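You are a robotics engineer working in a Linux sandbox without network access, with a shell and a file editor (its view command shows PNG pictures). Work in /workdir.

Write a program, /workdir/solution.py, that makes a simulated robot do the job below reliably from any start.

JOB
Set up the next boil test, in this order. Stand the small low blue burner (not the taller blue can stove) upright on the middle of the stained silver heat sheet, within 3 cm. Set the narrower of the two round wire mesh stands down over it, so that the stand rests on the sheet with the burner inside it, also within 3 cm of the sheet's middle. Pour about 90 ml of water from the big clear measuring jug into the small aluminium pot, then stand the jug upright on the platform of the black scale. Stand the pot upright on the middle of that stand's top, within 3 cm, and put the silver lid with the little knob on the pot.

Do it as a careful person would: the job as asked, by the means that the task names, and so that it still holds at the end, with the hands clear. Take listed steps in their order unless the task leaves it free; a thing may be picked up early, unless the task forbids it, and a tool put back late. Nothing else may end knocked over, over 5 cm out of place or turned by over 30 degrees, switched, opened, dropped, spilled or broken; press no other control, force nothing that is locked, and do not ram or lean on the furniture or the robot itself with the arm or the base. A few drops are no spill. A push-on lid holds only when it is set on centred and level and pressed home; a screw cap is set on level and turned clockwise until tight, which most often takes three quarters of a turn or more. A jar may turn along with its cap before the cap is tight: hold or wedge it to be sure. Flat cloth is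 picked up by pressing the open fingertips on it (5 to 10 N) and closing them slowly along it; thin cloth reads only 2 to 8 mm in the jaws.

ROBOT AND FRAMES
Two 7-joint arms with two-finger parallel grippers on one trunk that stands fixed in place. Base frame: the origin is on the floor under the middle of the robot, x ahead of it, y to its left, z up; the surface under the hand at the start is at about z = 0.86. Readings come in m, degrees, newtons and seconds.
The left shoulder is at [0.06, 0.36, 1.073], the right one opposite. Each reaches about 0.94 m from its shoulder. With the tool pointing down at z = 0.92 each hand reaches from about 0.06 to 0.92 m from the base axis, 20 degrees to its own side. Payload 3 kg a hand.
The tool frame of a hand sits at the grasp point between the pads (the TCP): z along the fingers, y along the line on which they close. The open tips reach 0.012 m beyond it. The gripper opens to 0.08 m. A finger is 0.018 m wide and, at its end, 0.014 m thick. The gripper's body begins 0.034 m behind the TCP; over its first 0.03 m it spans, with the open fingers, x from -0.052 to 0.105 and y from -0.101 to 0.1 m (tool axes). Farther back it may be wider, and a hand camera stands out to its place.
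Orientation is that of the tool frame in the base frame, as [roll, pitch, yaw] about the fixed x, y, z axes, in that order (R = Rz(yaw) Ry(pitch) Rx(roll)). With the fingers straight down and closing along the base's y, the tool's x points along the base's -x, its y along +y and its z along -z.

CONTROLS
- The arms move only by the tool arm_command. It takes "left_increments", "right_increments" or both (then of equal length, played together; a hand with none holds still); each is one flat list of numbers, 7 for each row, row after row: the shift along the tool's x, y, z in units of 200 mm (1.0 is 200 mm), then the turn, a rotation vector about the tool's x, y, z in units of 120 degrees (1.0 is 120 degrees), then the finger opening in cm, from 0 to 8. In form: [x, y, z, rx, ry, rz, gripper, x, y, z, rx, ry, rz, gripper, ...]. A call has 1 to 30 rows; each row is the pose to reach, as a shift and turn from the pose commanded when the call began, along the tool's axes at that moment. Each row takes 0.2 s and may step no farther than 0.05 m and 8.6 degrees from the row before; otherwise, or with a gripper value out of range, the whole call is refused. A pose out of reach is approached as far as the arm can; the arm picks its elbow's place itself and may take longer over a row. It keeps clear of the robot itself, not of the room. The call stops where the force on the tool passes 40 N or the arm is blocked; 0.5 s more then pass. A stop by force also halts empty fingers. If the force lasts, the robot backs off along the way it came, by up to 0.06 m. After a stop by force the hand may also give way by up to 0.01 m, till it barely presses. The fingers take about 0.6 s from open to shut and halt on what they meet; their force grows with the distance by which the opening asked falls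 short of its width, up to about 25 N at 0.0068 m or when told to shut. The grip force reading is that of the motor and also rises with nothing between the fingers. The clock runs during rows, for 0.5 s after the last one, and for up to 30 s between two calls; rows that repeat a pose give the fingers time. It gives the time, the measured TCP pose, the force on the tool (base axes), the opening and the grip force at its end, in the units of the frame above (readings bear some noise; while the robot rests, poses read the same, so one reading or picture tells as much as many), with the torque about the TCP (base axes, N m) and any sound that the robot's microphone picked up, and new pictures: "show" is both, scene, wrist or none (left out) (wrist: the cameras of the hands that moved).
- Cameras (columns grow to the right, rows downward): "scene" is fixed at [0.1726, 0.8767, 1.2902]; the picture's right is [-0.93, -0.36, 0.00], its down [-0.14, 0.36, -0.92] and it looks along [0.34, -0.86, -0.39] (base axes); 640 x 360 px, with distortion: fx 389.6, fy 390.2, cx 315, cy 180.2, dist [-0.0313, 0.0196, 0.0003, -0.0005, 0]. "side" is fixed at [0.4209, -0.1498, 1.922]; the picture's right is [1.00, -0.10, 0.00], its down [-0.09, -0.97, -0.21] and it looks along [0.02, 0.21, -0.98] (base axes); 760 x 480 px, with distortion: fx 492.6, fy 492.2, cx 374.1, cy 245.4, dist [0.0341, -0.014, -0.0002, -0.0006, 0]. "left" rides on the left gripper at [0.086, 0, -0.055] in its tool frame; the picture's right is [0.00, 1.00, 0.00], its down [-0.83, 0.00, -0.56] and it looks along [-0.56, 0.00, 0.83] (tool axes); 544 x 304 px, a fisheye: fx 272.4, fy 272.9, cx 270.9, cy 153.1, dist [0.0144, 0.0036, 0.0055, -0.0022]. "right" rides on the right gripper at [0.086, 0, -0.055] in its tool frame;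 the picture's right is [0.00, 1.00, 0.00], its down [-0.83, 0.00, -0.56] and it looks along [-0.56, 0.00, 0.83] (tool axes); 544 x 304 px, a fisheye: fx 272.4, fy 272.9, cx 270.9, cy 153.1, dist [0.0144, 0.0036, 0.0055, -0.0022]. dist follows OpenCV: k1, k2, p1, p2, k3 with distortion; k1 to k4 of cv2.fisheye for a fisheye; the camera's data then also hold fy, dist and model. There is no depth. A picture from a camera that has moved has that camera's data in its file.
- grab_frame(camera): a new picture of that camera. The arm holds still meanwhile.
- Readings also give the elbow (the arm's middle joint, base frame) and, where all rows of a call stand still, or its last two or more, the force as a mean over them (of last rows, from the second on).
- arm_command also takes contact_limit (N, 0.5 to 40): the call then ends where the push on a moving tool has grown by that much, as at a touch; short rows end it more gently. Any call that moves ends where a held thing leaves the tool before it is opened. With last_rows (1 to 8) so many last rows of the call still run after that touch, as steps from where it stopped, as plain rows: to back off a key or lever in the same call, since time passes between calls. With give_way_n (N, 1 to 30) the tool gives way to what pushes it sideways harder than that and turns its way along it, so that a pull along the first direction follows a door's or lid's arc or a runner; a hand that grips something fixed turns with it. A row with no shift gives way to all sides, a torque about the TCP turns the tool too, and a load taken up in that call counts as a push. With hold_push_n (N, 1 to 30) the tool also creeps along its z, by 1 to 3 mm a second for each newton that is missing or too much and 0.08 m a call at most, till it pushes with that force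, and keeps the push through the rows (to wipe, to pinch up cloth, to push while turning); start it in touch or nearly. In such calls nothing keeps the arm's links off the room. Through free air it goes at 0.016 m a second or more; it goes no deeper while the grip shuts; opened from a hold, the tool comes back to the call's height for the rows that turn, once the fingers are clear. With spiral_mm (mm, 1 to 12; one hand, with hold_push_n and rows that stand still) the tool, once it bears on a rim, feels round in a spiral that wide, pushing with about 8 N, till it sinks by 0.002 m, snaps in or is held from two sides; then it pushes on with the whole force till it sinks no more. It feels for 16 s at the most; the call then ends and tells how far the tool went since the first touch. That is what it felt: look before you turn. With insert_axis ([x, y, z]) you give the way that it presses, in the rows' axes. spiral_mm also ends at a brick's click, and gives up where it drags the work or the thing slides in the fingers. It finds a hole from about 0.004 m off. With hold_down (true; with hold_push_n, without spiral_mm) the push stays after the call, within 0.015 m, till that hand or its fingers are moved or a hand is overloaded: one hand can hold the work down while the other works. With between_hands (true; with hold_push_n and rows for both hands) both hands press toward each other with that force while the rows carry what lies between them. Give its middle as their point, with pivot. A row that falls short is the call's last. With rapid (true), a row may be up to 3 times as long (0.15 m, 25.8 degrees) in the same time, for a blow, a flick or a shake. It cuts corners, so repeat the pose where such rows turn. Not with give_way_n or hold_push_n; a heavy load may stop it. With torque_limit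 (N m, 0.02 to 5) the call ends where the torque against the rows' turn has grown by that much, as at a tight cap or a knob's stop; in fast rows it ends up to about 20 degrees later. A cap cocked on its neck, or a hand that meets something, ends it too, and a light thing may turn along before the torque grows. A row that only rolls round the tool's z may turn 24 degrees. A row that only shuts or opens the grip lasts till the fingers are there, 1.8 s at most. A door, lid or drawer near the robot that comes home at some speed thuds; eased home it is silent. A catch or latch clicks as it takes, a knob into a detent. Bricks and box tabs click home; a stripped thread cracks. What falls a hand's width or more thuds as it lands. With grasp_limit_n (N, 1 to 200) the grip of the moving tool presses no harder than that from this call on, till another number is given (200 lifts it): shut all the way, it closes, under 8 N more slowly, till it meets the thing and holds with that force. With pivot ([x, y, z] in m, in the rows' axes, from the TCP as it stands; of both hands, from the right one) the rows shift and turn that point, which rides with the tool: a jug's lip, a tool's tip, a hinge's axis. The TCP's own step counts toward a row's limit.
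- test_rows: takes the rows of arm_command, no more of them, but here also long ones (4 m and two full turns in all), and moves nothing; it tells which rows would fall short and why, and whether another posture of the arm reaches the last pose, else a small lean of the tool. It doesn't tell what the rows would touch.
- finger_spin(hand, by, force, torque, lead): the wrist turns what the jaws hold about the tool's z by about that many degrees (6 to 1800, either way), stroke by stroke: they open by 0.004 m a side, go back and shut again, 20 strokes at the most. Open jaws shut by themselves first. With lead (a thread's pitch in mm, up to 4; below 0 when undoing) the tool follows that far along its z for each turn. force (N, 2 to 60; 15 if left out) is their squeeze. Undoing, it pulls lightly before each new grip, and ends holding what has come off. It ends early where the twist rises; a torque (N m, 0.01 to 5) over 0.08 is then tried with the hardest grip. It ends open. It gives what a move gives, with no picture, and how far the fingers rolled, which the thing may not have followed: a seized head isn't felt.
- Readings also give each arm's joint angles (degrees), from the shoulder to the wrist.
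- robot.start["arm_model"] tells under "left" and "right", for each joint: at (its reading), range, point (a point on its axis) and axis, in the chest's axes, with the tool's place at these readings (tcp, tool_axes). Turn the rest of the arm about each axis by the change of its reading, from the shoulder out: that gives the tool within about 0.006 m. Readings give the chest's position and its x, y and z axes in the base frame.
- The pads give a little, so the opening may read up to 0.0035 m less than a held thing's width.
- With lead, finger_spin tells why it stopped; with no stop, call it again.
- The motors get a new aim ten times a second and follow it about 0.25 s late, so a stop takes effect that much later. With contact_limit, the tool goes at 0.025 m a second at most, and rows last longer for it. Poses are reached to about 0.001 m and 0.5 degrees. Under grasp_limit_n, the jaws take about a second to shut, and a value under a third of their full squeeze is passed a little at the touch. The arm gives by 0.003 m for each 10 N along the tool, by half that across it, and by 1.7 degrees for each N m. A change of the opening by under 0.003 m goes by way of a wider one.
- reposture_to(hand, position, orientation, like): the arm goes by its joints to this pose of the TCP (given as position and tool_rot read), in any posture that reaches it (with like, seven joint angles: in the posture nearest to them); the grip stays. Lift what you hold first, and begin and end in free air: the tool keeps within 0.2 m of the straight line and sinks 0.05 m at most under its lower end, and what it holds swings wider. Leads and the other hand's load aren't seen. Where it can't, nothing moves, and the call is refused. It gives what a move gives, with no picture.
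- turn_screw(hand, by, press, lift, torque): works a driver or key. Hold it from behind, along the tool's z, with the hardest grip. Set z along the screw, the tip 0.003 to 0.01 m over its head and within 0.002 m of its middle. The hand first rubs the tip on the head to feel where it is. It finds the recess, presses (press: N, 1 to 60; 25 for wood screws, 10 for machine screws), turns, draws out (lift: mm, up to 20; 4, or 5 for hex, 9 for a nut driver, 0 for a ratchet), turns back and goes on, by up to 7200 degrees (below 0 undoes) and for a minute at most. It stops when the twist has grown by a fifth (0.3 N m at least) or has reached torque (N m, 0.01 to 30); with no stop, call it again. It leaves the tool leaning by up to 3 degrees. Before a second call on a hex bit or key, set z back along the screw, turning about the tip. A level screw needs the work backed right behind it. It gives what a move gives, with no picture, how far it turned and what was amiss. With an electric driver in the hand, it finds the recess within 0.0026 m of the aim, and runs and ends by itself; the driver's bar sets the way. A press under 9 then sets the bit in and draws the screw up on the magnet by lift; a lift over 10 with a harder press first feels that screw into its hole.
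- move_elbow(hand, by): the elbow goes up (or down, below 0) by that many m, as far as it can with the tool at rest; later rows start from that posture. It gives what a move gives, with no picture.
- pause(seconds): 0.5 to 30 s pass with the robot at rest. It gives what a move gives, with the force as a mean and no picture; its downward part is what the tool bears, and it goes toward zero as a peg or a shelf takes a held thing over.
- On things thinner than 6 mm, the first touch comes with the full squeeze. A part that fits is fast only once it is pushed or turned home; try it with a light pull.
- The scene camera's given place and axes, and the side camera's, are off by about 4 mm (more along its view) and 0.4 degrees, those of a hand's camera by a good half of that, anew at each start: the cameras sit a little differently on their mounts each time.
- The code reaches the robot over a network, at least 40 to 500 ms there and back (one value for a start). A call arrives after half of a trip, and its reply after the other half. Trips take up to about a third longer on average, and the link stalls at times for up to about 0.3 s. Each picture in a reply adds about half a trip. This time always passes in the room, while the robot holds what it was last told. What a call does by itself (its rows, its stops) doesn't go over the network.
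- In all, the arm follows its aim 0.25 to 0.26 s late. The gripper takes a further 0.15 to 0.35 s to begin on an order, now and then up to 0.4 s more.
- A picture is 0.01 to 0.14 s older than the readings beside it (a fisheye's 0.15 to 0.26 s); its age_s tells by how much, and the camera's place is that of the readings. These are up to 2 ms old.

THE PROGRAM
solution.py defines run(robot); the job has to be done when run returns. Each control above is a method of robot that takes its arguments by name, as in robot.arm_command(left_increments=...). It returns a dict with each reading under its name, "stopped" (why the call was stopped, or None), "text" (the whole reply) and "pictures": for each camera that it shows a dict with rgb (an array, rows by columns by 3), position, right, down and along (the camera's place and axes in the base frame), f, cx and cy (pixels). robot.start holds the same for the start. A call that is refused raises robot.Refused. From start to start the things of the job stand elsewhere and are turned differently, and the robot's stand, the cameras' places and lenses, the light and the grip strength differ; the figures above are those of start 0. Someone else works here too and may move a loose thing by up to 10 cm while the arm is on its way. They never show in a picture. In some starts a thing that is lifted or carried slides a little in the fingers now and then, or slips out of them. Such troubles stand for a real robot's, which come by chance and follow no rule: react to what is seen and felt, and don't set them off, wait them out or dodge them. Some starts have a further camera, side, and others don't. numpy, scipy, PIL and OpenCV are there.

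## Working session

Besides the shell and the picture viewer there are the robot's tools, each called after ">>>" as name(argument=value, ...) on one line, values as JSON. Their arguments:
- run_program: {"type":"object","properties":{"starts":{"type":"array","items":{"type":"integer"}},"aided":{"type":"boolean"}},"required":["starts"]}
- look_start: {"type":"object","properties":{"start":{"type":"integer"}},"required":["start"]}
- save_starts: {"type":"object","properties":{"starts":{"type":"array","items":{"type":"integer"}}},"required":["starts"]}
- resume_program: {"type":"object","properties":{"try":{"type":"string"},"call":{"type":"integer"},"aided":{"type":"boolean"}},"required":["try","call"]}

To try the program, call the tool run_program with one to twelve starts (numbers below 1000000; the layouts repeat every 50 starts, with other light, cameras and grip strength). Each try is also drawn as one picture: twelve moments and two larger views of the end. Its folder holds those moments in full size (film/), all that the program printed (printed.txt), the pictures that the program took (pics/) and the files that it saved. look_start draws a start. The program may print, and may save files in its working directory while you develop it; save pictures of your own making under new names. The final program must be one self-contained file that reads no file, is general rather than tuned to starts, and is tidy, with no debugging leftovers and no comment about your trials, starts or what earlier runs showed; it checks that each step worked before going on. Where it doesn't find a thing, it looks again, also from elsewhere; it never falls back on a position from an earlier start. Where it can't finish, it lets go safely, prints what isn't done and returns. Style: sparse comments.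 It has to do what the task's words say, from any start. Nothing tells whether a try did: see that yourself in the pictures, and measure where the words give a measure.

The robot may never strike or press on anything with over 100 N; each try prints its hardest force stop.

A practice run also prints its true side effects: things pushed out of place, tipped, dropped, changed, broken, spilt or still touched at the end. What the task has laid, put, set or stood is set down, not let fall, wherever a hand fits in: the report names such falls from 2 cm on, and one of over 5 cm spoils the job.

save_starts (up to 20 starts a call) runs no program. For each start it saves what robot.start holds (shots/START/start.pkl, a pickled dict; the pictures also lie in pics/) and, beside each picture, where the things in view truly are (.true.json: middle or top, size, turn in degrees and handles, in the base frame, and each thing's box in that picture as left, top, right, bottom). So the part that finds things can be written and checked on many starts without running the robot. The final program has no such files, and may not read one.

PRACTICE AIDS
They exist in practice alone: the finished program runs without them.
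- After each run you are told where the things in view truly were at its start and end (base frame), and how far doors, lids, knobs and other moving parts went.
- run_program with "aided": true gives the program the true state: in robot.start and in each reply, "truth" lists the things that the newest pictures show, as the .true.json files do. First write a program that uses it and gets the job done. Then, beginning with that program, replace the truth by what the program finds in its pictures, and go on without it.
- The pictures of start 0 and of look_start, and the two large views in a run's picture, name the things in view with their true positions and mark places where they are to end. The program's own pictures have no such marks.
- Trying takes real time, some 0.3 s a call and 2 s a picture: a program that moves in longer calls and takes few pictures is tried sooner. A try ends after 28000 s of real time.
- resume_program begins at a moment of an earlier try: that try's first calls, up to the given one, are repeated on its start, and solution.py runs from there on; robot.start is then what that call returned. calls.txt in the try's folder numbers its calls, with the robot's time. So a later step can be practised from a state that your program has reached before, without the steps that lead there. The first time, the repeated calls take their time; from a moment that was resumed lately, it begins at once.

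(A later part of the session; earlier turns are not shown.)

View /workdir/m.png

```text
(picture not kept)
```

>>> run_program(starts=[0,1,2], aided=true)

```text
start 0: the program ran to its end; ended at 50 s after 20 calls; force stops 0; side effects: none; picture: runs/011_start0/film.png
truly, at the start (base frame, m): small blue burner middle [0.442, 0.072, 0.871], turned -154.0 degrees; aluminium heat sheet middle [0.694, 0.179, 0.861], turned -90.0 degrees; small mesh pot stand middle [0.739, 0.218, 0.88], turned -62.0 degrees; water jug middle [0.54, -0.127, 0.932], turned 0.0 degrees; aluminium pot middle [0.711, 0.113, 0.891], turned -90.0 degrees; scale platform top [0.512, -0.27, 0.878], turned -90.0 degrees; small mesh pot stand top top [0.739, 0.218, 0.898], turned -90.0 degrees; aluminium pot lid middle [0.382, 0.411, 0.87], turned 106.0 degrees; thermometer probe middle [0.856, 0.072, 0.981], turned -90.0 degrees; white bottle cap middle [0.74, -0.195, 0.867], turned -90.0 degrees; kit bin lid middle [0.938, -0.075, 1.023], turned to -0.0 degrees (shut 0.0, open 110.0); enamel mug middle [0.7, -0.32, 0.9], turned -120.0 degrees; braided probe lead middle [0.863, 0.062, 0.937]; clear water bottle middle [0.852, 0.079, 0.958], turned -90.0 degrees; dark weighing dish middle [0.853, -0.032, 0.875], turned -90.0 degrees; thermometer power button middle [0.847, -0.235, 0.888], slid to -0.0 (shut 0.0, open 0.002)
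truly, at the end (base frame, m): small blue burner middle [0.442, 0.072, 0.871], turned -154.0 degrees; aluminium heat sheet middle [0.694, 0.179, 0.861], turned -90.0 degrees; small mesh pot stand middle [0.739, 0.218, 0.88], turned -62.0 degrees; water jug middle [0.54, -0.127, 0.932], turned 0.0 degrees; aluminium pot middle [0.711, 0.113, 0.891], turned -90.0 degrees; scale platform top [0.512, -0.27, 0.878], turned -90.0 degrees; small mesh pot stand top top [0.739, 0.218, 0.898], turned -90.0 degrees; aluminium pot lid middle [0.382, 0.411, 0.87], turned 106.0 degrees; scale power button middle [0.432, -0.227, 0.876], slid to -0.0 (shut 0.0, open 0.002); black digital scale middle [0.49, -0.27, 0.869], turned -90.0 degrees; scale tare button middle [0.432, -0.313, 0.876], slid to -0.0 (shut 0.0, open 0.002); enamel mug middle [0.7, -0.32, 0.9], turned -120.0 degrees; teaspoon middle [0.605, -0.35, 0.867], turned -87.0 degrees; white bottle cap middle [0.74, -0.195, 0.867], turned -90.0 degrees; square mesh trivet middle [0.695, 0.445, 0.861], turned -82.0 degrees; lighter trigger middle [0.617, 0.64, 0.881], slid to -0.0 (shut 0.0, open 0.003)
truly, parts that move: kit bin lid turns from 0 (shut) to 110 (open) degrees: -0 at the start, -0 to -0 on the way, -0 at the end; thermometer power button slides from 0 (shut) to 2 (open) mm: -0 at the start, -0 to -0 on the way, -0 at the end; scale tare button slides from 0 (shut) to 2 (open) mm: -0 at the start, -0 to -0 on the way, -0 at the end; scale power button slides from 0 (shut) to 2 (open) mm: -0 at the start, -0 to -0 on the way, -0 at the end; lighter trigger slides from 0 (shut) to 3 (open) mm: -0 at the start, -0 to -0 on the way, -0 at the end
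 about the tool's z of: [190.0, -160.0]"] [-0.0001, 0.0001, 1.073]
([1.3, -2.4, 2.7], [0.3, -0.1, 0.1]) time: 36.9
left_position: [0.3963, 0.4003, 1.1032]
left_tool_rot: [180.0, 0.0, 179.9]
left_wrist_force: [0.2, -0.4, -1.0]
left_moment: [-0.02, -0.02, 0.0]
left_opening: 0.0803
left_finger_force: 0.1
left_joint angles: [-26.7, -41.4, 17.0, 150.0, 11.8, 70.6, -17.8]
left_elbow: [-0.0598, 0.2712, 1.3623]
right_position: [0.6013, -0.1294, 1.1027]
right_tool_rot: [179.9, -0.3, 90.1]
right_wrist_force: [0.4, 0.4, -0.4]
right_moment: [0.01, 0.03, 0.0]
right_opening: 0.08
right_finger_force: 0.0
right_joint angles: [5.0, 6.0, 18.7, 106.7, -1.9, 67.4, 114.3]
right_elbow: [0.1665, -0.3222, 1.3822]
right joints allow a turn about the tool's z of: [0.0, -320.0]
chest position: [-0.0001, 0.0001, 1.073]
chest axes: [[1.0, 0.0, 0.0], [0.0, 1.0, 0.0], [0.0, 0.0, 1.0]]
([0.8, -0.6, 0.5], [-0.06, -0.08, -0.1]) time: 42.3
left_position: [0.3963, 0.4005, 1.1032]
left_tool_rot: [180.0, 0.0, -180.0]
left_wrist_force: [0.0, -0.3, -0.4]
left_moment: [0.02, -0.02, 0.0]
left_opening: 0.0803
left_finger_force: 0.0
left_joint angles: [-26.7, -41.4, 17.0, 150.0, 11.8, 70.5, -17.8]
left_elbow: [-0.0598, 0.2712, 1.3623]
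right_position: [0.6008, -0.1276, 1.1005]
right_tool_rot: [179.9, 0.0, 49.9]
right_wrist_force: [0.1, -0.4, 0.0]
right_moment: [-0.02, 0.03, 0.0]
right_opening: 0.08
right_finger_force: 0.0
right_joint angles: [93.9, 55.5, -98.4, 102.6, 54.6, 89.6, 118.9]
right_elbow: [0.1251, -0.1019, 1.2586]
right joints allow a turn about the tool's z of: [0.0, -350.0]
chest position: [-0.0001, 0.0001, 1.073]
chest axes: [[1.0, 0.0, 0.0], [0.0, 1.0, 0.0], [0.0, 0.0, 1.0]]
([0.8, -0.2, 0.1], [0.2, -0.1, 0.2]) [95.8, 30.9, -85.5, 105.2, 32.3, 74.6, 1.3]
time: 50.3
left_position: [0.3965, 0.4005, 1.1031]
left_tool_rot: [180.0, 0.0, 179.9]
left_wrist_force: [0.9, 0.2, -0.4]
left_moment: [-0.02, 0.03, -0.02]
left_opening: 0.0803
left_finger_force: 0.0
left_joint angles: [-26.7, -41.4, 17.0, 150.0, 11.8, 70.5, -17.8]
left_elbow: [-0.0598, 0.2712, 1.3623]
right_position: [0.5004, -0.1988, 1.1499]
right_tool_rot: [180.0, -0.1, -179.8]
right_wrist_force: [0.0, 0.8, -0.2]
right_moment: [-0.01, 0.04, 0.0]
right_opening: 0.08
right_finger_force: 0.0
right_joint angles: [80.6, -28.2, -51.3, 123.6, -22.3, 76.1, 38.4]
right_elbow: [0.1075, -0.4699, 1.3731]
chest position: [-0.0001, 0.0002, 1.073]
chest axes: [[1.0, -0.0001, 0.0], [0.0001, 1.0, -0.0001], [0.0, 0.0001, 1.0]]
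wall 50.204659938812256

start 1: the program ran to its end; ended at 50 s after 20 calls; force stops 0; side effects: none; picture: runs/011_start1/film.png
truly, at the start (base frame, m): small blue burner middle [0.43, 0.164, 0.871], turned 127.0 degrees; aluminium heat sheet middle [0.744, 0.179, 0.861], turned -90.0 degrees; small mesh pot stand middle [0.789, 0.218, 0.88], turned -62.0 degrees; water jug middle [0.453, -0.018, 0.932], turned 64.0 degrees; aluminium pot middle [0.761, 0.113, 0.891], turned -90.0 degrees; scale platform top [0.562, -0.27, 0.878], turned -90.0 degrees; small mesh pot stand top top [0.789, 0.218, 0.898], turned -90.0 degrees; aluminium pot lid middle [0.42, 0.322, 0.87], turned -145.0 degrees; enamel mug middle [0.75, -0.32, 0.9], turned -120.0 degrees; black digital scale middle [0.54, -0.27, 0.869], turned -90.0 degrees; scale power button middle [0.482, -0.227, 0.876], slid to -0.0 (shut 0.0, open 0.002); white bottle cap middle [0.79, -0.195, 0.867], turned -90.0 degrees; scale tare button middle [0.482, -0.313, 0.876], slid to -0.0 (shut 0.0, open 0.002); teaspoon middle [0.655, -0.35, 0.867], turned -87.0 degrees; kit bin lid middle [0.988, -0.075, 1.023], turned to -0.0 degrees (shut 0.0, open 110.0)
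truly, at the end (base frame, m): small blue burner middle [0.43, 0.164, 0.871], turned 127.0 degrees; aluminium heat sheet middle [0.744, 0.179, 0.861], turned -90.0 degrees; small mesh pot stand middle [0.789, 0.218, 0.88], turned -62.0 degrees; water jug middle [0.453, -0.018, 0.932], turned 64.0 degrees; aluminium pot middle [0.761, 0.113, 0.891], turned -90.0 degrees; scale platform top [0.562, -0.27, 0.878], turned -90.0 degrees; small mesh pot stand top top [0.789, 0.218, 0.898], turned -90.0 degrees; aluminium pot lid middle [0.42, 0.322, 0.87], turned -145.0 degrees; scale power button middle [0.482, -0.227, 0.876], slid to -0.0 (shut 0.0, open 0.002); black digital scale middle [0.54, -0.27, 0.869], turned -90.0 degrees; scale tare button middle [0.482, -0.313, 0.876], slid to -0.0 (shut 0.0, open 0.002); teaspoon middle [0.655, -0.35, 0.867], turned -87.0 degrees; enamel mug middle [0.75, -0.32, 0.9], turned -120.0 degrees; white bottle cap middle [0.79, -0.195, 0.867], turned -90.0 degrees; lighter trigger middle [0.667, 0.64, 0.881], slid to -0.0 (shut 0.0, open 0.003); square mesh trivet middle [0.745, 0.445, 0.861], turned -82.0 degrees
truly, parts that move: scale power button slides from 0 (shut) to 2 (open) mm: -0 at the start, -0 to -0 on the way, -0 at the end; scale tare button slides from 0 (shut) to 2 (open) mm: -0 at the start, -0 to -0 on the way, -0 at the end; kit bin lid turns from 0 (shut) to 110 (open) degrees: -0 at the start, -0 to -0 on the way, -0 at the end; lighter trigger slides from 0 (shut) to 3 (open) mm: -0 at the start, -0 to -0 on the way, -0 at the end
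s z of: [190.0, -160.0]"] [0.0001, 0.0, 1.0731]
([0.0, 0.8, 1.8], [0.1, 0.1, -0.2]) time: 37.7
left_position: [0.3996, 0.4002, 1.0996]
left_tool_rot: [179.9, 0.0, 179.8]
left_wrist_force: [-0.1, -0.3, 0.7]
left_moment: [0.01, -0.01, 0.02]
left_opening: 0.0801
left_finger_force: 0.1
left_joint angles: [-26.7, -40.6, 17.3, 150.0, 11.8, 69.6, -17.6]
left_elbow: [-0.062, 0.2727, 1.3626]
right_position: [0.6, -0.1262, 1.1018]
right_tool_rot: [-179.9, -0.1, 89.8]
right_wrist_force: [-0.5, -0.1, 1.3]
right_moment: [0.01, -0.01, 0.0]
right_opening: 0.0797
right_finger_force: 0.0
right_joint angles: [1.4, 6.3, 23.0, 106.6, -2.5, 67.7, 115.4]
right_elbow: [0.1665, -0.3245, 1.3782]
right joints allow a turn about the tool's z of: [0.0, -320.0]
chest position: [-0.0001, 0.0, 1.0731]
chest axes: [[1.0, 0.0, 0.0002], [0.0, 1.0, 0.0], [-0.0002, 0.0, 1.0]]
([0.3, 0.3, -0.2], [-0.13, -0.15, 0.2]) time: 42.7
left_position: [0.4, 0.4001, 1.0993]
left_tool_rot: [179.9, 0.0, 179.9]
left_wrist_force: [-0.1, -0.5, -1.0]
left_moment: [-0.02, 0.02, 0.01]
left_opening: 0.0801
left_finger_force: 0.2
left_joint angles: [-26.6, -40.5, 17.3, 150.0, 11.8, 69.6, -17.6]
left_elbow: [-0.062, 0.2727, 1.3626]
right_position: [0.6003, -0.1267, 1.0998]
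right_tool_rot: [179.8, 0.0, 50.2]
right_wrist_force: [0.4, -0.1, -1.4]
right_moment: [-0.02, 0.01, 0.0]
right_opening: 0.0797
right_finger_force: 0.1
right_joint angles: [94.0, 55.7, -98.5, 102.7, 54.7, 89.5, 118.5]
right_elbow: [0.1248, -0.1019, 1.2613]
right joints allow a turn about the tool's z of: [0.0, -350.0]
chest position: [0.0002, 0.0002, 1.0731]
chest axes: [[1.0, 0.0, -0.0001], [0.0, 1.0, -0.0002], [0.0001, 0.0002, 1.0]]
([-0.1, 0.2, -0.1], [-0.1, 0.2, 0.1]) [95.7, 31.3, -85.6, 105.0, 32.4, 75.2, 1.4]
time: 49.9
left_position: [0.4, 0.3998, 1.0993]
left_tool_rot: [-180.0, -0.1, 179.9]
left_wrist_force: [-0.3, 0.2, 0.4]
left_moment: [0.0, 0.0, 0.01]
left_opening: 0.0801
left_finger_force: 0.2
left_joint angles: [-26.6, -40.5, 17.3, 150.0, 11.8, 69.7, -17.6]
left_elbow: [-0.062, 0.2727, 1.3626]
right_position: [0.4997, -0.2005, 1.1498]
right_tool_rot: [-180.0, -0.2, 179.8]
right_wrist_force: [-0.1, 0.1, -0.4]
right_moment: [0.03, -0.02, -0.04]
right_opening: 0.0797
right_finger_force: 0.1
right_joint angles: [80.5, -28.5, -51.3, 123.8, -22.4, 76.2, 38.7]
right_elbow: [0.1088, -0.4754, 1.3748]
chest position: [0.0001, -0.0001, 1.0731]
chest axes: [[1.0, -0.0001, 0.0], [0.0001, 1.0, 0.0001], [0.0, -0.0001, 1.0]]
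wall 51.953288078308105

start 2: the program ran to its end; ended at 52 s after 20 calls; force stops 0; side effects: none; picture: runs/011_start2/film.png
truly, at the start (base frame, m): small blue burner middle [0.481, 0.351, 0.871], turned -38.0 degrees; aluminium heat sheet middle [0.694, 0.179, 0.861], turned -90.0 degrees; small mesh pot stand middle [0.739, 0.218, 0.88], turned -62.0 degrees; water jug middle [0.422, -0.027, 0.932], turned 10.0 degrees; aluminium pot middle [0.711, 0.113, 0.891], turned -90.0 degrees; scale platform top [0.512, -0.27, 0.878], turned -90.0 degrees; small mesh pot stand top top [0.739, 0.218, 0.898], turned -90.0 degrees; aluminium pot lid middle [0.452, 0.143, 0.87], turned 33.0 degrees; enamel mug middle [0.7, -0.32, 0.9], turned -120.0 degrees; white bottle cap middle [0.74, -0.195, 0.867], turned -90.0 degrees; black digital scale middle [0.49, -0.27, 0.869], turned -90.0 degrees; kit bin lid middle [0.938, -0.075, 1.023], turned to -0.0 degrees (shut 0.0, open 110.0); thermometer power button middle [0.847, -0.235, 0.888], slid to -0.0 (shut 0.0, open 0.002); scale power button middle [0.432, -0.227, 0.876], slid to -0.0 (shut 0.0, open 0.002); thermometer probe middle [0.856, 0.072, 0.981], turned -90.0 degrees; teaspoon middle [0.605, -0.35, 0.867], turned -87.0 degrees
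truly, at the end (base frame, m): small blue burner middle [0.481, 0.351, 0.871], turned -38.0 degrees; aluminium heat sheet middle [0.694, 0.179, 0.861], turned -90.0 degrees; small mesh pot stand middle [0.739, 0.218, 0.88], turned -62.0 degrees; water jug middle [0.422, -0.027, 0.932], turned 10.0 degrees; aluminium pot middle [0.711, 0.113, 0.891], turned -90.0 degrees; scale platform top [0.512, -0.27, 0.878], turned -90.0 degrees; small mesh pot stand top top [0.739, 0.218, 0.898], turned -90.0 degrees; aluminium pot lid middle [0.452, 0.143, 0.87], turned 33.0 degrees; scale power button middle [0.432, -0.227, 0.876], slid to -0.0 (shut 0.0, open 0.002); black digital scale middle [0.49, -0.27, 0.869], turned -90.0 degrees; scale tare button middle [0.432, -0.313, 0.876], slid to -0.0 (shut 0.0, open 0.002); enamel mug middle [0.7, -0.32, 0.9], turned -120.0 degrees; teaspoon middle [0.605, -0.35, 0.867], turned -87.0 degrees; white bottle cap middle [0.74, -0.195, 0.867], turned -90.0 degrees; square mesh trivet middle [0.695, 0.445, 0.861], turned -82.0 degrees; lighter trigger middle [0.617, 0.64, 0.881], slid to -0.0 (shut 0.0, open 0.003)
truly, parts that move: kit bin lid turns from 0 (shut) to 110 (open) degrees: -0 at the start, -0 to -0 on the way, -0 at the end; thermometer power button slides from 0 (shut) to 2 (open) mm: -0 at the start, -0 to -0 on the way, -0 at the end; scale power button slides from 0 (shut) to 2 (open) mm: -0 at the start, -0 to -0 on the way, -0 at the end; scale tare button slides from 0 (shut) to 2 (open) mm: -0 at the start, -0 to -0 on the way, -0 at the end; lighter trigger slides from 0 (shut) to 3 (open) mm: -0 at the start, -0 to -0 on the way, -0 at the end
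s z of: [190.0, -160.0]"] [-0.0, -0.0001, 1.073]
([2.0, 0.5, -0.5], [0.0, 0.1, -0.3]) time: 39.6
left_position: [0.4012, 0.4, 1.1014]
left_tool_rot: [179.9, 0.0, -180.0]
left_wrist_force: [1.2, 0.3, -0.1]
left_moment: [-0.01, 0.03, -0.03]
left_opening: 0.0802
left_finger_force: 0.0
left_joint angles: [-28.3, -40.7, 18.7, 149.6, 12.8, 70.0, -18.4]
left_elbow: [-0.0566, 0.2659, 1.3618]
right_position: [0.602, -0.1265, 1.0995]
right_tool_rot: [-179.9, 0.0, 89.7]
right_wrist_force: [0.0, 0.9, -0.4]
right_moment: [0.01, -0.01, 0.01]
right_opening: 0.0798
right_finger_force: 0.0
right_joint angles: [2.3, 6.6, 21.9, 106.4, -2.7, 67.5, 115.5]
right_elbow: [0.1731, -0.3265, 1.3777]
right joints allow a turn about the tool's z of: [0.0, -320.0]
chest position: [0.0001, -0.0001, 1.073]
chest axes: [[1.0, 0.0001, -0.0001], [-0.0001, 1.0, 0.0], [0.0001, 0.0, 1.0]]
([0.5, 0.0, -0.1], [0.13, 0.15, -0.0]) time: 44.6
left_position: [0.4011, 0.4, 1.1013]
left_tool_rot: [179.9, 0.0, -180.0]
left_wrist_force: [-0.3, 0.4, 0.5]
left_moment: [-0.02, -0.03, 0.03]
left_opening: 0.0802
left_finger_force: 0.1
left_joint angles: [-28.3, -40.7, 18.7, 149.6, 12.8, 70.0, -18.4]
left_elbow: [-0.0566, 0.2659, 1.3618]
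right_position: [0.6005, -0.127, 1.0999]
right_tool_rot: [-179.8, 0.0, 50.0]
right_wrist_force: [-1.0, 0.6, -0.5]
right_moment: [-0.06, 0.02, 0.03]
right_opening: 0.0798
right_finger_force: 0.0
right_joint angles: [93.7, 55.7, -98.4, 102.5, 54.9, 90.0, 118.7]
right_elbow: [0.1238, -0.1019, 1.2626]
right joints allow a turn about the tool's z of: [0.0, -350.0]
chest position: [-0.0, 0.0001, 1.073]
chest axes: [[1.0, 0.0, 0.0], [0.0, 1.0, -0.0001], [0.0, 0.0001, 1.0]]
([0.2, -0.4, 0.3], [-0.2, 0.1, 0.0]) [95.8, 31.8, -86.0, 105.0, 32.8, 75.3, 1.2]
time: 52.0
left_position: [0.4012, 0.3998, 1.1013]
left_tool_rot: [179.9, 0.0, -180.0]
left_wrist_force: [0.3, -0.1, 0.4]
left_moment: [0.03, 0.01, 0.01]
left_opening: 0.0802
left_finger_force: 0.0
left_joint angles: [-28.3, -40.7, 18.7, 149.6, 12.8, 70.0, -18.4]
left_elbow: [-0.0599, 0.2669, 1.362]
right_position: [0.4997, -0.2005, 1.1499]
right_tool_rot: [-179.8, 0.1, 179.9]
right_wrist_force: [0.0, -0.3, -0.5]
right_moment: [0.03, -0.02, 0.02]
right_opening: 0.0798
right_finger_force: 0.1
right_joint angles: [80.5, -28.5, -51.1, 123.8, -22.7, 76.2, 38.8]
right_elbow: [0.1054, -0.4728, 1.3743]
chest position: [0.0001, -0.0002, 1.073]
chest axes: [[1.0, -0.0001, -0.0001], [0.0001, 1.0, 0.0], [0.0001, 0.0, 1.0]]
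wall 51.2510027885437
```

```bash
cd /workdir; cat runs/011*/printed.txt; head -14 runs/012*/printed.txt; tail -qn1 runs/01[123]*/printed.txt
```

```text
[0.5, 0.3, 1.05] 0.04 0 ([-0.6, 0.0, -2.2], [-0.0, 0.0, -0.0]) [2.9, -16.3, 4.7, 140.0, 1.6, 56.3, 6.5] ["left joints allow a turn about the tool's z of: [220.0, -120.0]"] [-0.0004, 0.0001, 1.073]
[0.4, 0.2, 1.1] 0.04 0 ([-0.9, -0.3, 1.6], [0.1, -0.2, 0.0]) [10.4, -33.1, 13.2, 145.4, 7.6, 67.1, 18.7] ["left joints allow a turn about the tool's z of: [290.0, -150.0]"] [-0.0, 0.0002, 1.073]
[0.5, 0.3, 1.05] 0.04 3 ([-1.0, 2.1, -1.0], [-0.0, -0.0, 0.0]) [2.9, -16.6, 4.4, 140.1, 1.5, 56.5, 6.3] ["left joints allow a turn about the tool's z of: [220.0, -120.0]"] [-0.0001, 0.0001, 1.073]
[0.4, 0.2, 1.1] 0.04 3 ([2.1, -1.0, -0.3], [-0.0, -0.0, 0.0]) [10.5, -32.4, 13.1, 145.1, 7.6, 66.8, 18.6] ["left joints allow a turn about the tool's z of: [290.0, -150.0]"] [-0.0001, 0.0001, 1.073]
[0.5, 0.3, 1.05] 0.015 0 ([1.2, 1.5, 1.4], [-0.1, 0.1, 0.0]) [3.0, -16.3, 4.4, 139.4, 1.5, 56.9, 6.3] ["left joints allow a turn about the tool's z of: [220.0, -120.0]"] [-0.0001, 0.0, 1.073]
[0.4, 0.2, 1.1] 0.015 0 ([-0.4, 0.7, -0.8], [0.1, -0.1, 0.0]) [10.5, -33.0, 13.0, 145.6, 7.6, 66.8, 18.5] ["left joints allow a turn about the tool's z of: [290.0, -150.0]"] [-0.0001, 0.0001, 1.073]
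[0.4, 0.2, 1.05] 0.015 0 ([-1.5, 0.3, -1.0], [-0.0, 0.1, 0.0]) [10.7, -30.2, 13.9, 151.1, 8.2, 58.6, 18.5] ["left joints allow a turn about the tool's z of: [280.0, -140.0]"] [-0.0002, 0.0001, 1.073]
[0.4, 0.2, 1.04] 0.003 0 ([-1.1, 0.1, -1.2], [-0.0, -0.0, 0.0]) [10.7, -29.4, 14.1, 152.1, 8.2, 56.9, 18.6] ["left joints allow a turn about the tool's z of: [280.0, -140.0]"] [-0.0001, 0.0001, 1.073]
[0.403, 0.2, 1.04] 0.003 0 ([-0.9, -0.5, 0.0], [-0.0, -0.0, 0.0]) [10.6, -28.8, 14.1, 151.5, 8.1, 56.9, 18.6] ["left joints allow a turn about the tool's z of: [280.0, -140.0]"] [-0.0001, 0.0001, 1.073]
[0.402, 0.2, 1.04] 0.003 0 ([-0.1, 0.4, 0.2], [-0.0, -0.0, 0.0]) [10.6, -29.0, 14.0, 151.6, 8.1, 56.9, 18.5] ["left joints allow a turn about the tool's z of: [280.0, -140.0]"] [-0.0, 0.0001, 1.073]
[0.402, 0.201, 1.04] 0.003 0 ([-0.8, 0.6, 0.3], [-0.0, -0.0, 0.0]) [10.6, -29.2, 14.0, 151.7, 8.1, 57.0, 18.4] ["left joints allow a turn about the tool's z of: [280.0, -140.0]"] [-0.0001, 0.0001, 1.073]
[0.7, 0.15, 1.04] 0.04 0 ([-0.4, 0.2, 0.6], [0.01, 0.22, 0.1]) [6.2, 24.2, 14.3, 90.5, -6.3, 66.3, 82.0] ["left joints allow a turn about the tool's z of: [310.0, -40.0]"] [-0.0003, 0.0001, 1.073]
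[0.7, 0.15, 1.0] 0.01 0 ([0.0, -0.6, -1.0], [0.05, 0.09, 0.0]) [6.6, 26.2, 13.7, 93.7, -7.0, 61.0, 82.4] ["left joints allow a turn about the tool's z of: [310.0, -40.0]"] [-0.0002, 0.0001, 1.073]
[0.7, 0.15, 1.0] 0.01 0 ([-0.6, 0.2, -0.3], [-0.27, 0.07, -0.0]) [-9.2, 29.2, 32.8, 93.6, -17.1, 62.3, -31.8] ["left joints allow a turn about the tool's z of: [190.0, -160.0]"] [-0.0001, 0.0001, 1.073]
([1.3, -2.4, 2.7], [0.3, -0.1, 0.1]) time: 36.9
left_position: [0.3963, 0.4003, 1.1032]
left_tool_rot: [180.0, 0.0, 179.9]
left_wrist_force: [0.2, -0.4, -1.0]
left_moment: [-0.02, -0.02, 0.0]
left_opening: 0.0803
left_finger_force: 0.1
left_joint angles: [-26.7, -41.4, 17.0, 150.0, 11.8, 70.6, -17.8]
left_elbow: [-0.0598, 0.2712, 1.3623]
right_position: [0.6013, -0.1294, 1.1027]
right_tool_rot: [179.9, -0.3, 90.1]
right_wrist_force: [0.4, 0.4, -0.4]
right_moment: [0.01, 0.03, 0.0]
right_opening: 0.08
right_finger_force: 0.0
right_joint angles: [5.0, 6.0, 18.7, 106.7, -1.9, 67.4, 114.3]
right_elbow: [0.1665, -0.3222, 1.3822]
right joints allow a turn about the tool's z of: [0.0, -320.0]
chest position: [-0.0001, 0.0001, 1.073]
chest axes: [[1.0, 0.0, 0.0], [0.0, 1.0, 0.0], [0.0, 0.0, 1.0]]
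([0.8, -0.6, 0.5], [-0.06, -0.08, -0.1]) time: 42.3
left_position: [0.3963, 0.4005, 1.1032]
left_tool_rot: [180.0, 0.0, -180.0]
left_wrist_force: [0.0, -0.3, -0.4]
left_moment: [0.02, -0.02, 0.0]
left_opening: 0.0803
left_finger_force: 0.0
left_joint angles: [-26.7, -41.4, 17.0, 150.0, 11.8, 70.5, -17.8]
left_elbow: [-0.0598, 0.2712, 1.3623]
right_position: [0.6008, -0.1276, 1.1005]
right_tool_rot: [179.9, 0.0, 49.9]
right_wrist_force: [0.1, -0.4, 0.0]
right_moment: [-0.02, 0.03, 0.0]
right_opening: 0.08
right_finger_force: 0.0
right_joint angles: [93.9, 55.5, -98.4, 102.6, 54.6, 89.6, 118.9]
right_elbow: [0.1251, -0.1019, 1.2586]
right joints allow a turn about the tool's z of: [0.0, -350.0]
chest position: [-0.0001, 0.0001, 1.073]
chest axes: [[1.0, 0.0, 0.0], [0.0, 1.0, 0.0], [0.0, 0.0, 1.0]]
([0.8, -0.2, 0.1], [0.2, -0.1, 0.2]) [95.8, 30.9, -85.5, 105.2, 32.3, 74.6, 1.3]
time: 50.3
left_position: [0.3965, 0.4005, 1.1031]
left_tool_rot: [180.0, 0.0, 179.9]
left_wrist_force: [0.9, 0.2, -0.4]
left_moment: [-0.02, 0.03, -0.02]
left_opening: 0.0803
left_finger_force: 0.0
left_joint angles: [-26.7, -41.4, 17.0, 150.0, 11.8, 70.5, -17.8]
left_elbow: [-0.0598, 0.2712, 1.3623]
right_position: [0.5004, -0.1988, 1.1499]
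right_tool_rot: [180.0, -0.1, -179.8]
right_wrist_force: [0.0, 0.8, -0.2]
right_moment: [-0.01, 0.04, 0.0]
right_opening: 0.08
right_finger_force: 0.0
right_joint angles: [80.6, -28.2, -51.3, 123.6, -22.3, 76.1, 38.4]
right_elbow: [0.1075, -0.4699, 1.3731]
chest position: [-0.0001, 0.0002, 1.073]
chest axes: [[1.0, -0.0001, 0.0], [0.0001, 1.0, -0.0001], [0.0, 0.0001, 1.0]]
wall 50.204659938812256
[0.5, 0.3, 1.05] 0.04 0 ([-0.9, -1.0, -0.8], [0.0, 0.2, 0.0]) [2.7, -16.4, 5.0, 139.8, 1.7, 56.7, 6.5] ["left joints allow a turn about the tool's z of: [220.0, -120.0]"] [-0.0001, -0.0001, 1.0731]
[0.4, 0.2, 1.1] 0.04 0 ([-1.1, 0.7, -0.8], [0.1, -0.2, 0.1]) [10.2, -33.2, 13.4, 145.8, 7.7, 66.8, 18.5] ["left joints allow a turn about the tool's z of: [290.0, -150.0]"] [0.0002, 0.0001, 1.0731]
[0.5, 0.3, 1.05] 0.04 3 ([-0.6, 0.6, -0.4], [0.0, -0.0, -0.0]) [2.7, -16.5, 4.8, 139.9, 1.6, 56.6, 6.4] ["left joints allow a turn about the tool's z of: [220.0, -120.0]"] [0.0001, 0.0, 1.0731]
[0.4, 0.2, 1.1] 0.04 3 ([-0.3, -0.3, -0.6], [0.0, -0.0, -0.0]) [10.3, -32.8, 13.3, 145.5, 7.8, 66.9, 18.4] ["left joints allow a turn about the tool's z of: [290.0, -150.0]"] [0.0001, 0.0, 1.0731]
[0.5, 0.3, 1.05] 0.015 0 ([-0.6, 1.3, 0.4], [-0.1, 0.1, 0.0]) [2.8, -16.5, 4.7, 139.8, 1.7, 56.8, 6.3] ["left joints allow a turn about the tool's z of: [220.0, -120.0]"] [0.0, 0.0, 1.0731]
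[0.4, 0.2, 1.1] 0.015 0 ([-0.5, 0.4, -0.9], [0.1, -0.1, 0.0]) [10.3, -33.0, 13.3, 145.6, 7.7, 66.8, 18.5] ["left joints allow a turn about the tool's z of: [290.0, -150.0]"] [0.0002, 0.0, 1.0731]
[0.4, 0.2, 1.05] 0.015 0 ([-0.2, -0.2, -0.2], [0.0, -0.0, -0.0]) [10.5, -30.0, 14.1, 150.8, 8.2, 58.7, 18.4] ["left joints allow a turn about the tool's z of: [280.0, -140.0]"] [0.0, 0.0, 1.0731]
[0.4, 0.2, 1.04] 0.003 0 ([-0.2, -0.1, 0.0], [0.0, -0.0, -0.0]) [10.5, -29.3, 14.3, 151.9, 8.3, 57.0, 18.4] ["left joints allow a turn about the tool's z of: [280.0, -140.0]"] [0.0001, 0.0, 1.0731]
[0.403, 0.2, 1.04] 0.003 0 ([-0.3, -0.2, -0.1], [0.0, -0.0, -0.0]) [10.3, -28.8, 14.3, 151.4, 8.2, 56.9, 18.4] ["left joints allow a turn about the tool's z of: [280.0, -140.0]"] [0.0001, 0.0, 1.0731]
[0.402, 0.2, 1.04] 0.003 0 ([-0.2, 0.2, 0.0], [0.0, -0.0, -0.0]) [10.4, -29.0, 14.3, 151.6, 8.2, 56.9, 18.4] ["left joints allow a turn about the tool's z of: [280.0, -140.0]"] [0.0002, 0.0, 1.0731]
[0.402, 0.201, 1.04] 0.003 0 ([0.2, 0.0, 0.0], [0.0, -0.0, -0.0]) [10.3, -29.0, 14.2, 151.6, 8.2, 56.9, 18.3] ["left joints allow a turn about the tool's z of: [280.0, -140.0]"] [0.0001, 0.0, 1.0731]
[0.7, 0.15, 1.04] 0.04 0 ([-0.2, 0.7, 0.0], [0.06, 0.31, 0.1]) [6.0, 24.4, 14.6, 90.4, -6.5, 66.4, 82.0] ["left joints allow a turn about the tool's z of: [310.0, -40.0]"] [-0.0002, 0.0, 1.0731]
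[0.7, 0.15, 1.0] 0.01 0 ([-0.2, 0.0, -0.1], [0.14, 0.04, -0.1]) [6.3, 26.1, 14.0, 93.7, -7.2, 61.1, 82.4] ["left joints allow a turn about the tool's z of: [310.0, -40.0]"] [0.0001, 0.0, 1.0731]
[0.7, 0.15, 1.0] 0.01 0 ([-0.2, 0.5, 0.1], [-0.05, 0.09, -0.1]) [-9.2, 29.3, 32.8, 93.4, -17.3, 62.5, -31.7] ["left joints allow a turn about the tool's z of: [190.0, -160.0]"] [0.0001, 0.0, 1.0731]
([0.0, 0.8, 1.8], [0.1, 0.1, -0.2]) time: 37.7
left_position: [0.3996, 0.4002, 1.0996]
left_tool_rot: [179.9, 0.0, 179.8]
left_wrist_force: [-0.1, -0.3, 0.7]
left_moment: [0.01, -0.01, 0.02]
left_opening: 0.0801
left_finger_force: 0.1
left_joint angles: [-26.7, -40.6, 17.3, 150.0, 11.8, 69.6, -17.6]
left_elbow: [-0.062, 0.2727, 1.3626]
right_position: [0.6, -0.1262, 1.1018]
right_tool_rot: [-179.9, -0.1, 89.8]
right_wrist_force: [-0.5, -0.1, 1.3]
right_moment: [0.01, -0.01, 0.0]
right_opening: 0.0797
right_finger_force: 0.0
right_joint angles: [1.4, 6.3, 23.0, 106.6, -2.5, 67.7, 115.4]
right_elbow: [0.1665, -0.3245, 1.3782]
right joints allow a turn about the tool's z of: [0.0, -320.0]
chest position: [-0.0001, 0.0, 1.0731]
chest axes: [[1.0, 0.0, 0.0002], [0.0, 1.0, 0.0], [-0.0002, 0.0, 1.0]]
([0.3, 0.3, -0.2], [-0.13, -0.15, 0.2]) time: 42.7
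left_position: [0.4, 0.4001, 1.0993]
left_tool_rot: [179.9, 0.0, 179.9]
left_wrist_force: [-0.1, -0.5, -1.0]
left_moment: [-0.02, 0.02, 0.01]
left_opening: 0.0801
left_finger_force: 0.2
left_joint angles: [-26.6, -40.5, 17.3, 150.0, 11.8, 69.6, -17.6]
left_elbow: [-0.062, 0.2727, 1.3626]
right_position: [0.6003, -0.1267, 1.0998]
right_tool_rot: [179.8, 0.0, 50.2]
right_wrist_force: [0.4, -0.1, -1.4]
right_moment: [-0.02, 0.01, 0.0]
right_opening: 0.0797
right_finger_force: 0.1
right_joint angles: [94.0, 55.7, -98.5, 102.7, 54.7, 89.5, 118.5]
right_elbow: [0.1248, -0.1019, 1.2613]
right joints allow a turn about the tool's z of: [0.0, -350.0]
chest position: [0.0002, 0.0002, 1.0731]
chest axes: [[1.0, 0.0, -0.0001], [0.0, 1.0, -0.0002], [0.0001, 0.0002, 1.0]]
([-0.1, 0.2, -0.1], [-0.1, 0.2, 0.1]) [95.7, 31.3, -85.6, 105.0, 32.4, 75.2, 1.4]
time: 49.9
left_position: [0.4, 0.3998, 1.0993]
left_tool_rot: [-180.0, -0.1, 179.9]
left_wrist_force: [-0.3, 0.2, 0.4]
left_moment: [0.0, 0.0, 0.01]
left_opening: 0.0801
left_finger_force: 0.2
left_joint angles: [-26.6, -40.5, 17.3, 150.0, 11.8, 69.7, -17.6]
left_elbow: [-0.062, 0.2727, 1.3626]
right_position: [0.4997, -0.2005, 1.1498]
right_tool_rot: [-180.0, -0.2, 179.8]
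right_wrist_force: [-0.1, 0.1, -0.4]
right_moment: [0.03, -0.02, -0.04]
right_opening: 0.0797
right_finger_force: 0.1
right_joint angles: [80.5, -28.5, -51.3, 123.8, -22.4, 76.2, 38.7]
right_elbow: [0.1088, -0.4754, 1.3748]
chest position: [0.0001, -0.0001, 1.0731]
chest axes: [[1.0, -0.0001, 0.0], [0.0001, 1.0, 0.0001], [0.0, -0.0001, 1.0]]
wall 51.953288078308105
[0.5, 0.3, 1.05] 0.04 0 ([0.6, -0.5, -0.8], [0.1, 0.1, -0.0]) [1.5, -16.3, 6.1, 139.6, 2.0, 56.6, 6.3] ["left joints allow a turn about the tool's z of: [220.0, -120.0]"] [-0.0001, -0.0, 1.073]
[0.4, 0.2, 1.1] 0.04 0 ([-0.4, 1.0, -0.6], [0.1, -0.2, 0.0]) [9.1, -33.2, 14.3, 145.6, 8.3, 66.9, 17.9] ["left joints allow a turn about the tool's z of: [290.0, -150.0]"] [0.0002, -0.0, 1.073]
[0.5, 0.3, 1.05] 0.04 3 ([-1.2, 1.3, 1.0], [0.0, -0.0, -0.0]) [1.6, -16.8, 5.8, 139.9, 2.0, 56.8, 6.0] ["left joints allow a turn about the tool's z of: [220.0, -120.0]"] [-0.0, -0.0001, 1.073]
[0.4, 0.2, 1.1] 0.04 3 ([-0.4, 1.4, -0.2], [0.0, -0.0, -0.0]) [9.2, -33.1, 14.0, 145.5, 8.3, 67.1, 17.8] ["left joints allow a turn about the tool's z of: [290.0, -150.0]"] [-0.0, -0.0001, 1.073]
[0.5, 0.3, 1.05] 0.015 0 ([-0.1, 0.1, -1.1], [0.0, 0.1, -0.0]) [1.7, -16.3, 5.8, 139.8, 2.0, 56.6, 6.1] ["left joints allow a turn about the tool's z of: [220.0, -120.0]"] [-0.0001, -0.0001, 1.073]
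[0.4, 0.2, 1.1] 0.015 0 ([-1.9, -0.4, -0.5], [0.0, -0.1, -0.0]) [9.5, -33.3, 14.1, 145.7, 8.3, 67.0, 18.1] ["left joints allow a turn about the tool's z of: [290.0, -150.0]"] [0.0001, -0.0001, 1.073]
[0.4, 0.2, 1.05] 0.015 0 ([-1.0, 1.1, -0.2], [0.0, -0.0, -0.0]) [9.6, -30.4, 14.9, 151.0, 8.8, 58.9, 17.9] ["left joints allow a turn about the tool's z of: [280.0, -140.0]"] [-0.0001, -0.0001, 1.073]
[0.4, 0.2, 1.04] 0.003 0 ([0.1, 0.2, -0.2], [0.0, -0.0, -0.0]) [9.6, -29.4, 15.2, 151.8, 8.8, 57.1, 18.0] ["left joints allow a turn about the tool's z of: [280.0, -140.0]"] [-0.0, -0.0001, 1.073]
[0.403, 0.2, 1.04] 0.003 0 ([-0.4, -0.1, -0.2], [0.0, 0.1, -0.0]) [9.4, -28.9, 15.2, 151.4, 8.7, 57.0, 18.0] ["left joints allow a turn about the tool's z of: [280.0, -140.0]"] [-0.0, -0.0001, 1.073]
[0.402, 0.2, 1.04] 0.003 0 ([-0.1, 0.8, 0.1], [0.0, -0.0, -0.0]) [9.5, -29.1, 15.1, 151.6, 8.7, 57.0, 17.9] ["left joints allow a turn about the tool's z of: [280.0, -140.0]"] [-0.0, -0.0001, 1.073]
[0.402, 0.201, 1.04] 0.003 0 ([-0.8, 0.3, -0.1], [0.0, -0.0, -0.0]) [9.5, -29.3, 15.0, 151.7, 8.7, 57.0, 17.8] ["left joints allow a turn about the tool's z of: [280.0, -140.0]"] [0.0001, -0.0001, 1.073]
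[0.7, 0.15, 1.04] 0.04 0 ([0.4, 1.6, 1.7], [0.09, -0.05, 0.2]) [5.1, 24.2, 15.5, 90.5, -7.0, 66.2, 82.4] ["left joints allow a turn about the tool's z of: [310.0, -40.0]"] [-0.0003, -0.0001, 1.073]
[0.7, 0.15, 1.0] 0.01 0 ([0.2, -0.1, 0.3], [-0.01, -0.22, -0.0]) [5.5, 26.1, 15.0, 93.9, -7.6, 60.8, 82.7] ["left joints allow a turn about the tool's z of: [310.0, -40.0]"] [-0.0, -0.0001, 1.073]
[0.7, 0.15, 1.0] 0.01 0 ([-0.8, 0.0, 0.1], [0.1, -0.17, -0.3]) [-9.9, 29.3, 33.8, 93.7, -18.0, 62.3, -31.5] ["left joints allow a turn about the tool's z of: [190.0, -160.0]"] [-0.0, -0.0001, 1.073]
([2.0, 0.5, -0.5], [0.0, 0.1, -0.3]) time: 39.6
left_position: [0.4012, 0.4, 1.1014]
left_tool_rot: [179.9, 0.0, -180.0]
left_wrist_force: [1.2, 0.3, -0.1]
left_moment: [-0.01, 0.03, -0.03]
left_opening: 0.0802
left_finger_force: 0.0
left_joint angles: [-28.3, -40.7, 18.7, 149.6, 12.8, 70.0, -18.4]
left_elbow: [-0.0566, 0.2659, 1.3618]
right_position: [0.602, -0.1265, 1.0995]
right_tool_rot: [-179.9, 0.0, 89.7]
right_wrist_force: [0.0, 0.9, -0.4]
right_moment: [0.01, -0.01, 0.01]
right_opening: 0.0798
right_finger_force: 0.0
right_joint angles: [2.3, 6.6, 21.9, 106.4, -2.7, 67.5, 115.5]
right_elbow: [0.1731, -0.3265, 1.3777]
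right joints allow a turn about the tool's z of: [0.0, -320.0]
chest position: [0.0001, -0.0001, 1.073]
chest axes: [[1.0, 0.0001, -0.0001], [-0.0001, 1.0, 0.0], [0.0001, 0.0, 1.0]]
([0.5, 0.0, -0.1], [0.13, 0.15, -0.0]) time: 44.6
left_position: [0.4011, 0.4, 1.1013]
left_tool_rot: [179.9, 0.0, -180.0]
left_wrist_force: [-0.3, 0.4, 0.5]
left_moment: [-0.02, -0.03, 0.03]
left_opening: 0.0802
left_finger_force: 0.1
left_joint angles: [-28.3, -40.7, 18.7, 149.6, 12.8, 70.0, -18.4]
left_elbow: [-0.0566, 0.2659, 1.3618]
right_position: [0.6005, -0.127, 1.0999]
right_tool_rot: [-179.8, 0.0, 50.0]
right_wrist_force: [-1.0, 0.6, -0.5]
right_moment: [-0.06, 0.02, 0.03]
right_opening: 0.0798
right_finger_force: 0.0
right_joint angles: [93.7, 55.7, -98.4, 102.5, 54.9, 90.0, 118.7]
right_elbow: [0.1238, -0.1019, 1.2626]
right joints allow a turn about the tool's z of: [0.0, -350.0]
chest position: [-0.0, 0.0001, 1.073]
chest axes: [[1.0, 0.0, 0.0], [0.0, 1.0, -0.0001], [0.0, 0.0001, 1.0]]
([0.2, -0.4, 0.3], [-0.2, 0.1, 0.0]) [95.8, 31.8, -86.0, 105.0, 32.8, 75.3, 1.2]
time: 52.0
left_position: [0.4012, 0.3998, 1.1013]
left_tool_rot: [179.9, 0.0, -180.0]
left_wrist_force: [0.3, -0.1, 0.4]
left_moment: [0.03, 0.01, 0.01]
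left_opening: 0.0802
left_finger_force: 0.0
left_joint angles: [-28.3, -40.7, 18.7, 149.6, 12.8, 70.0, -18.4]
left_elbow: [-0.0599, 0.2669, 1.362]
right_position: [0.4997, -0.2005, 1.1499]
right_tool_rot: [-179.8, 0.1, 179.9]
right_wrist_force: [0.0, -0.3, -0.5]
right_moment: [0.03, -0.02, 0.02]
right_opening: 0.0798
right_finger_force: 0.1
right_joint angles: [80.5, -28.5, -51.1, 123.8, -22.7, 76.2, 38.8]
right_elbow: [0.1054, -0.4728, 1.3743]
chest position: [0.0001, -0.0002, 1.073]
chest axes: [[1.0, -0.0001, -0.0001], [0.0001, 1.0, 0.0], [0.0001, 0.0, 1.0]]
wall 51.2510027885437
wall 50.204659938812256
wall 51.953288078308105
wall 51.2510027885437head: cannot open 'runs/012*/printed.txt' for reading: No such file or directory
```

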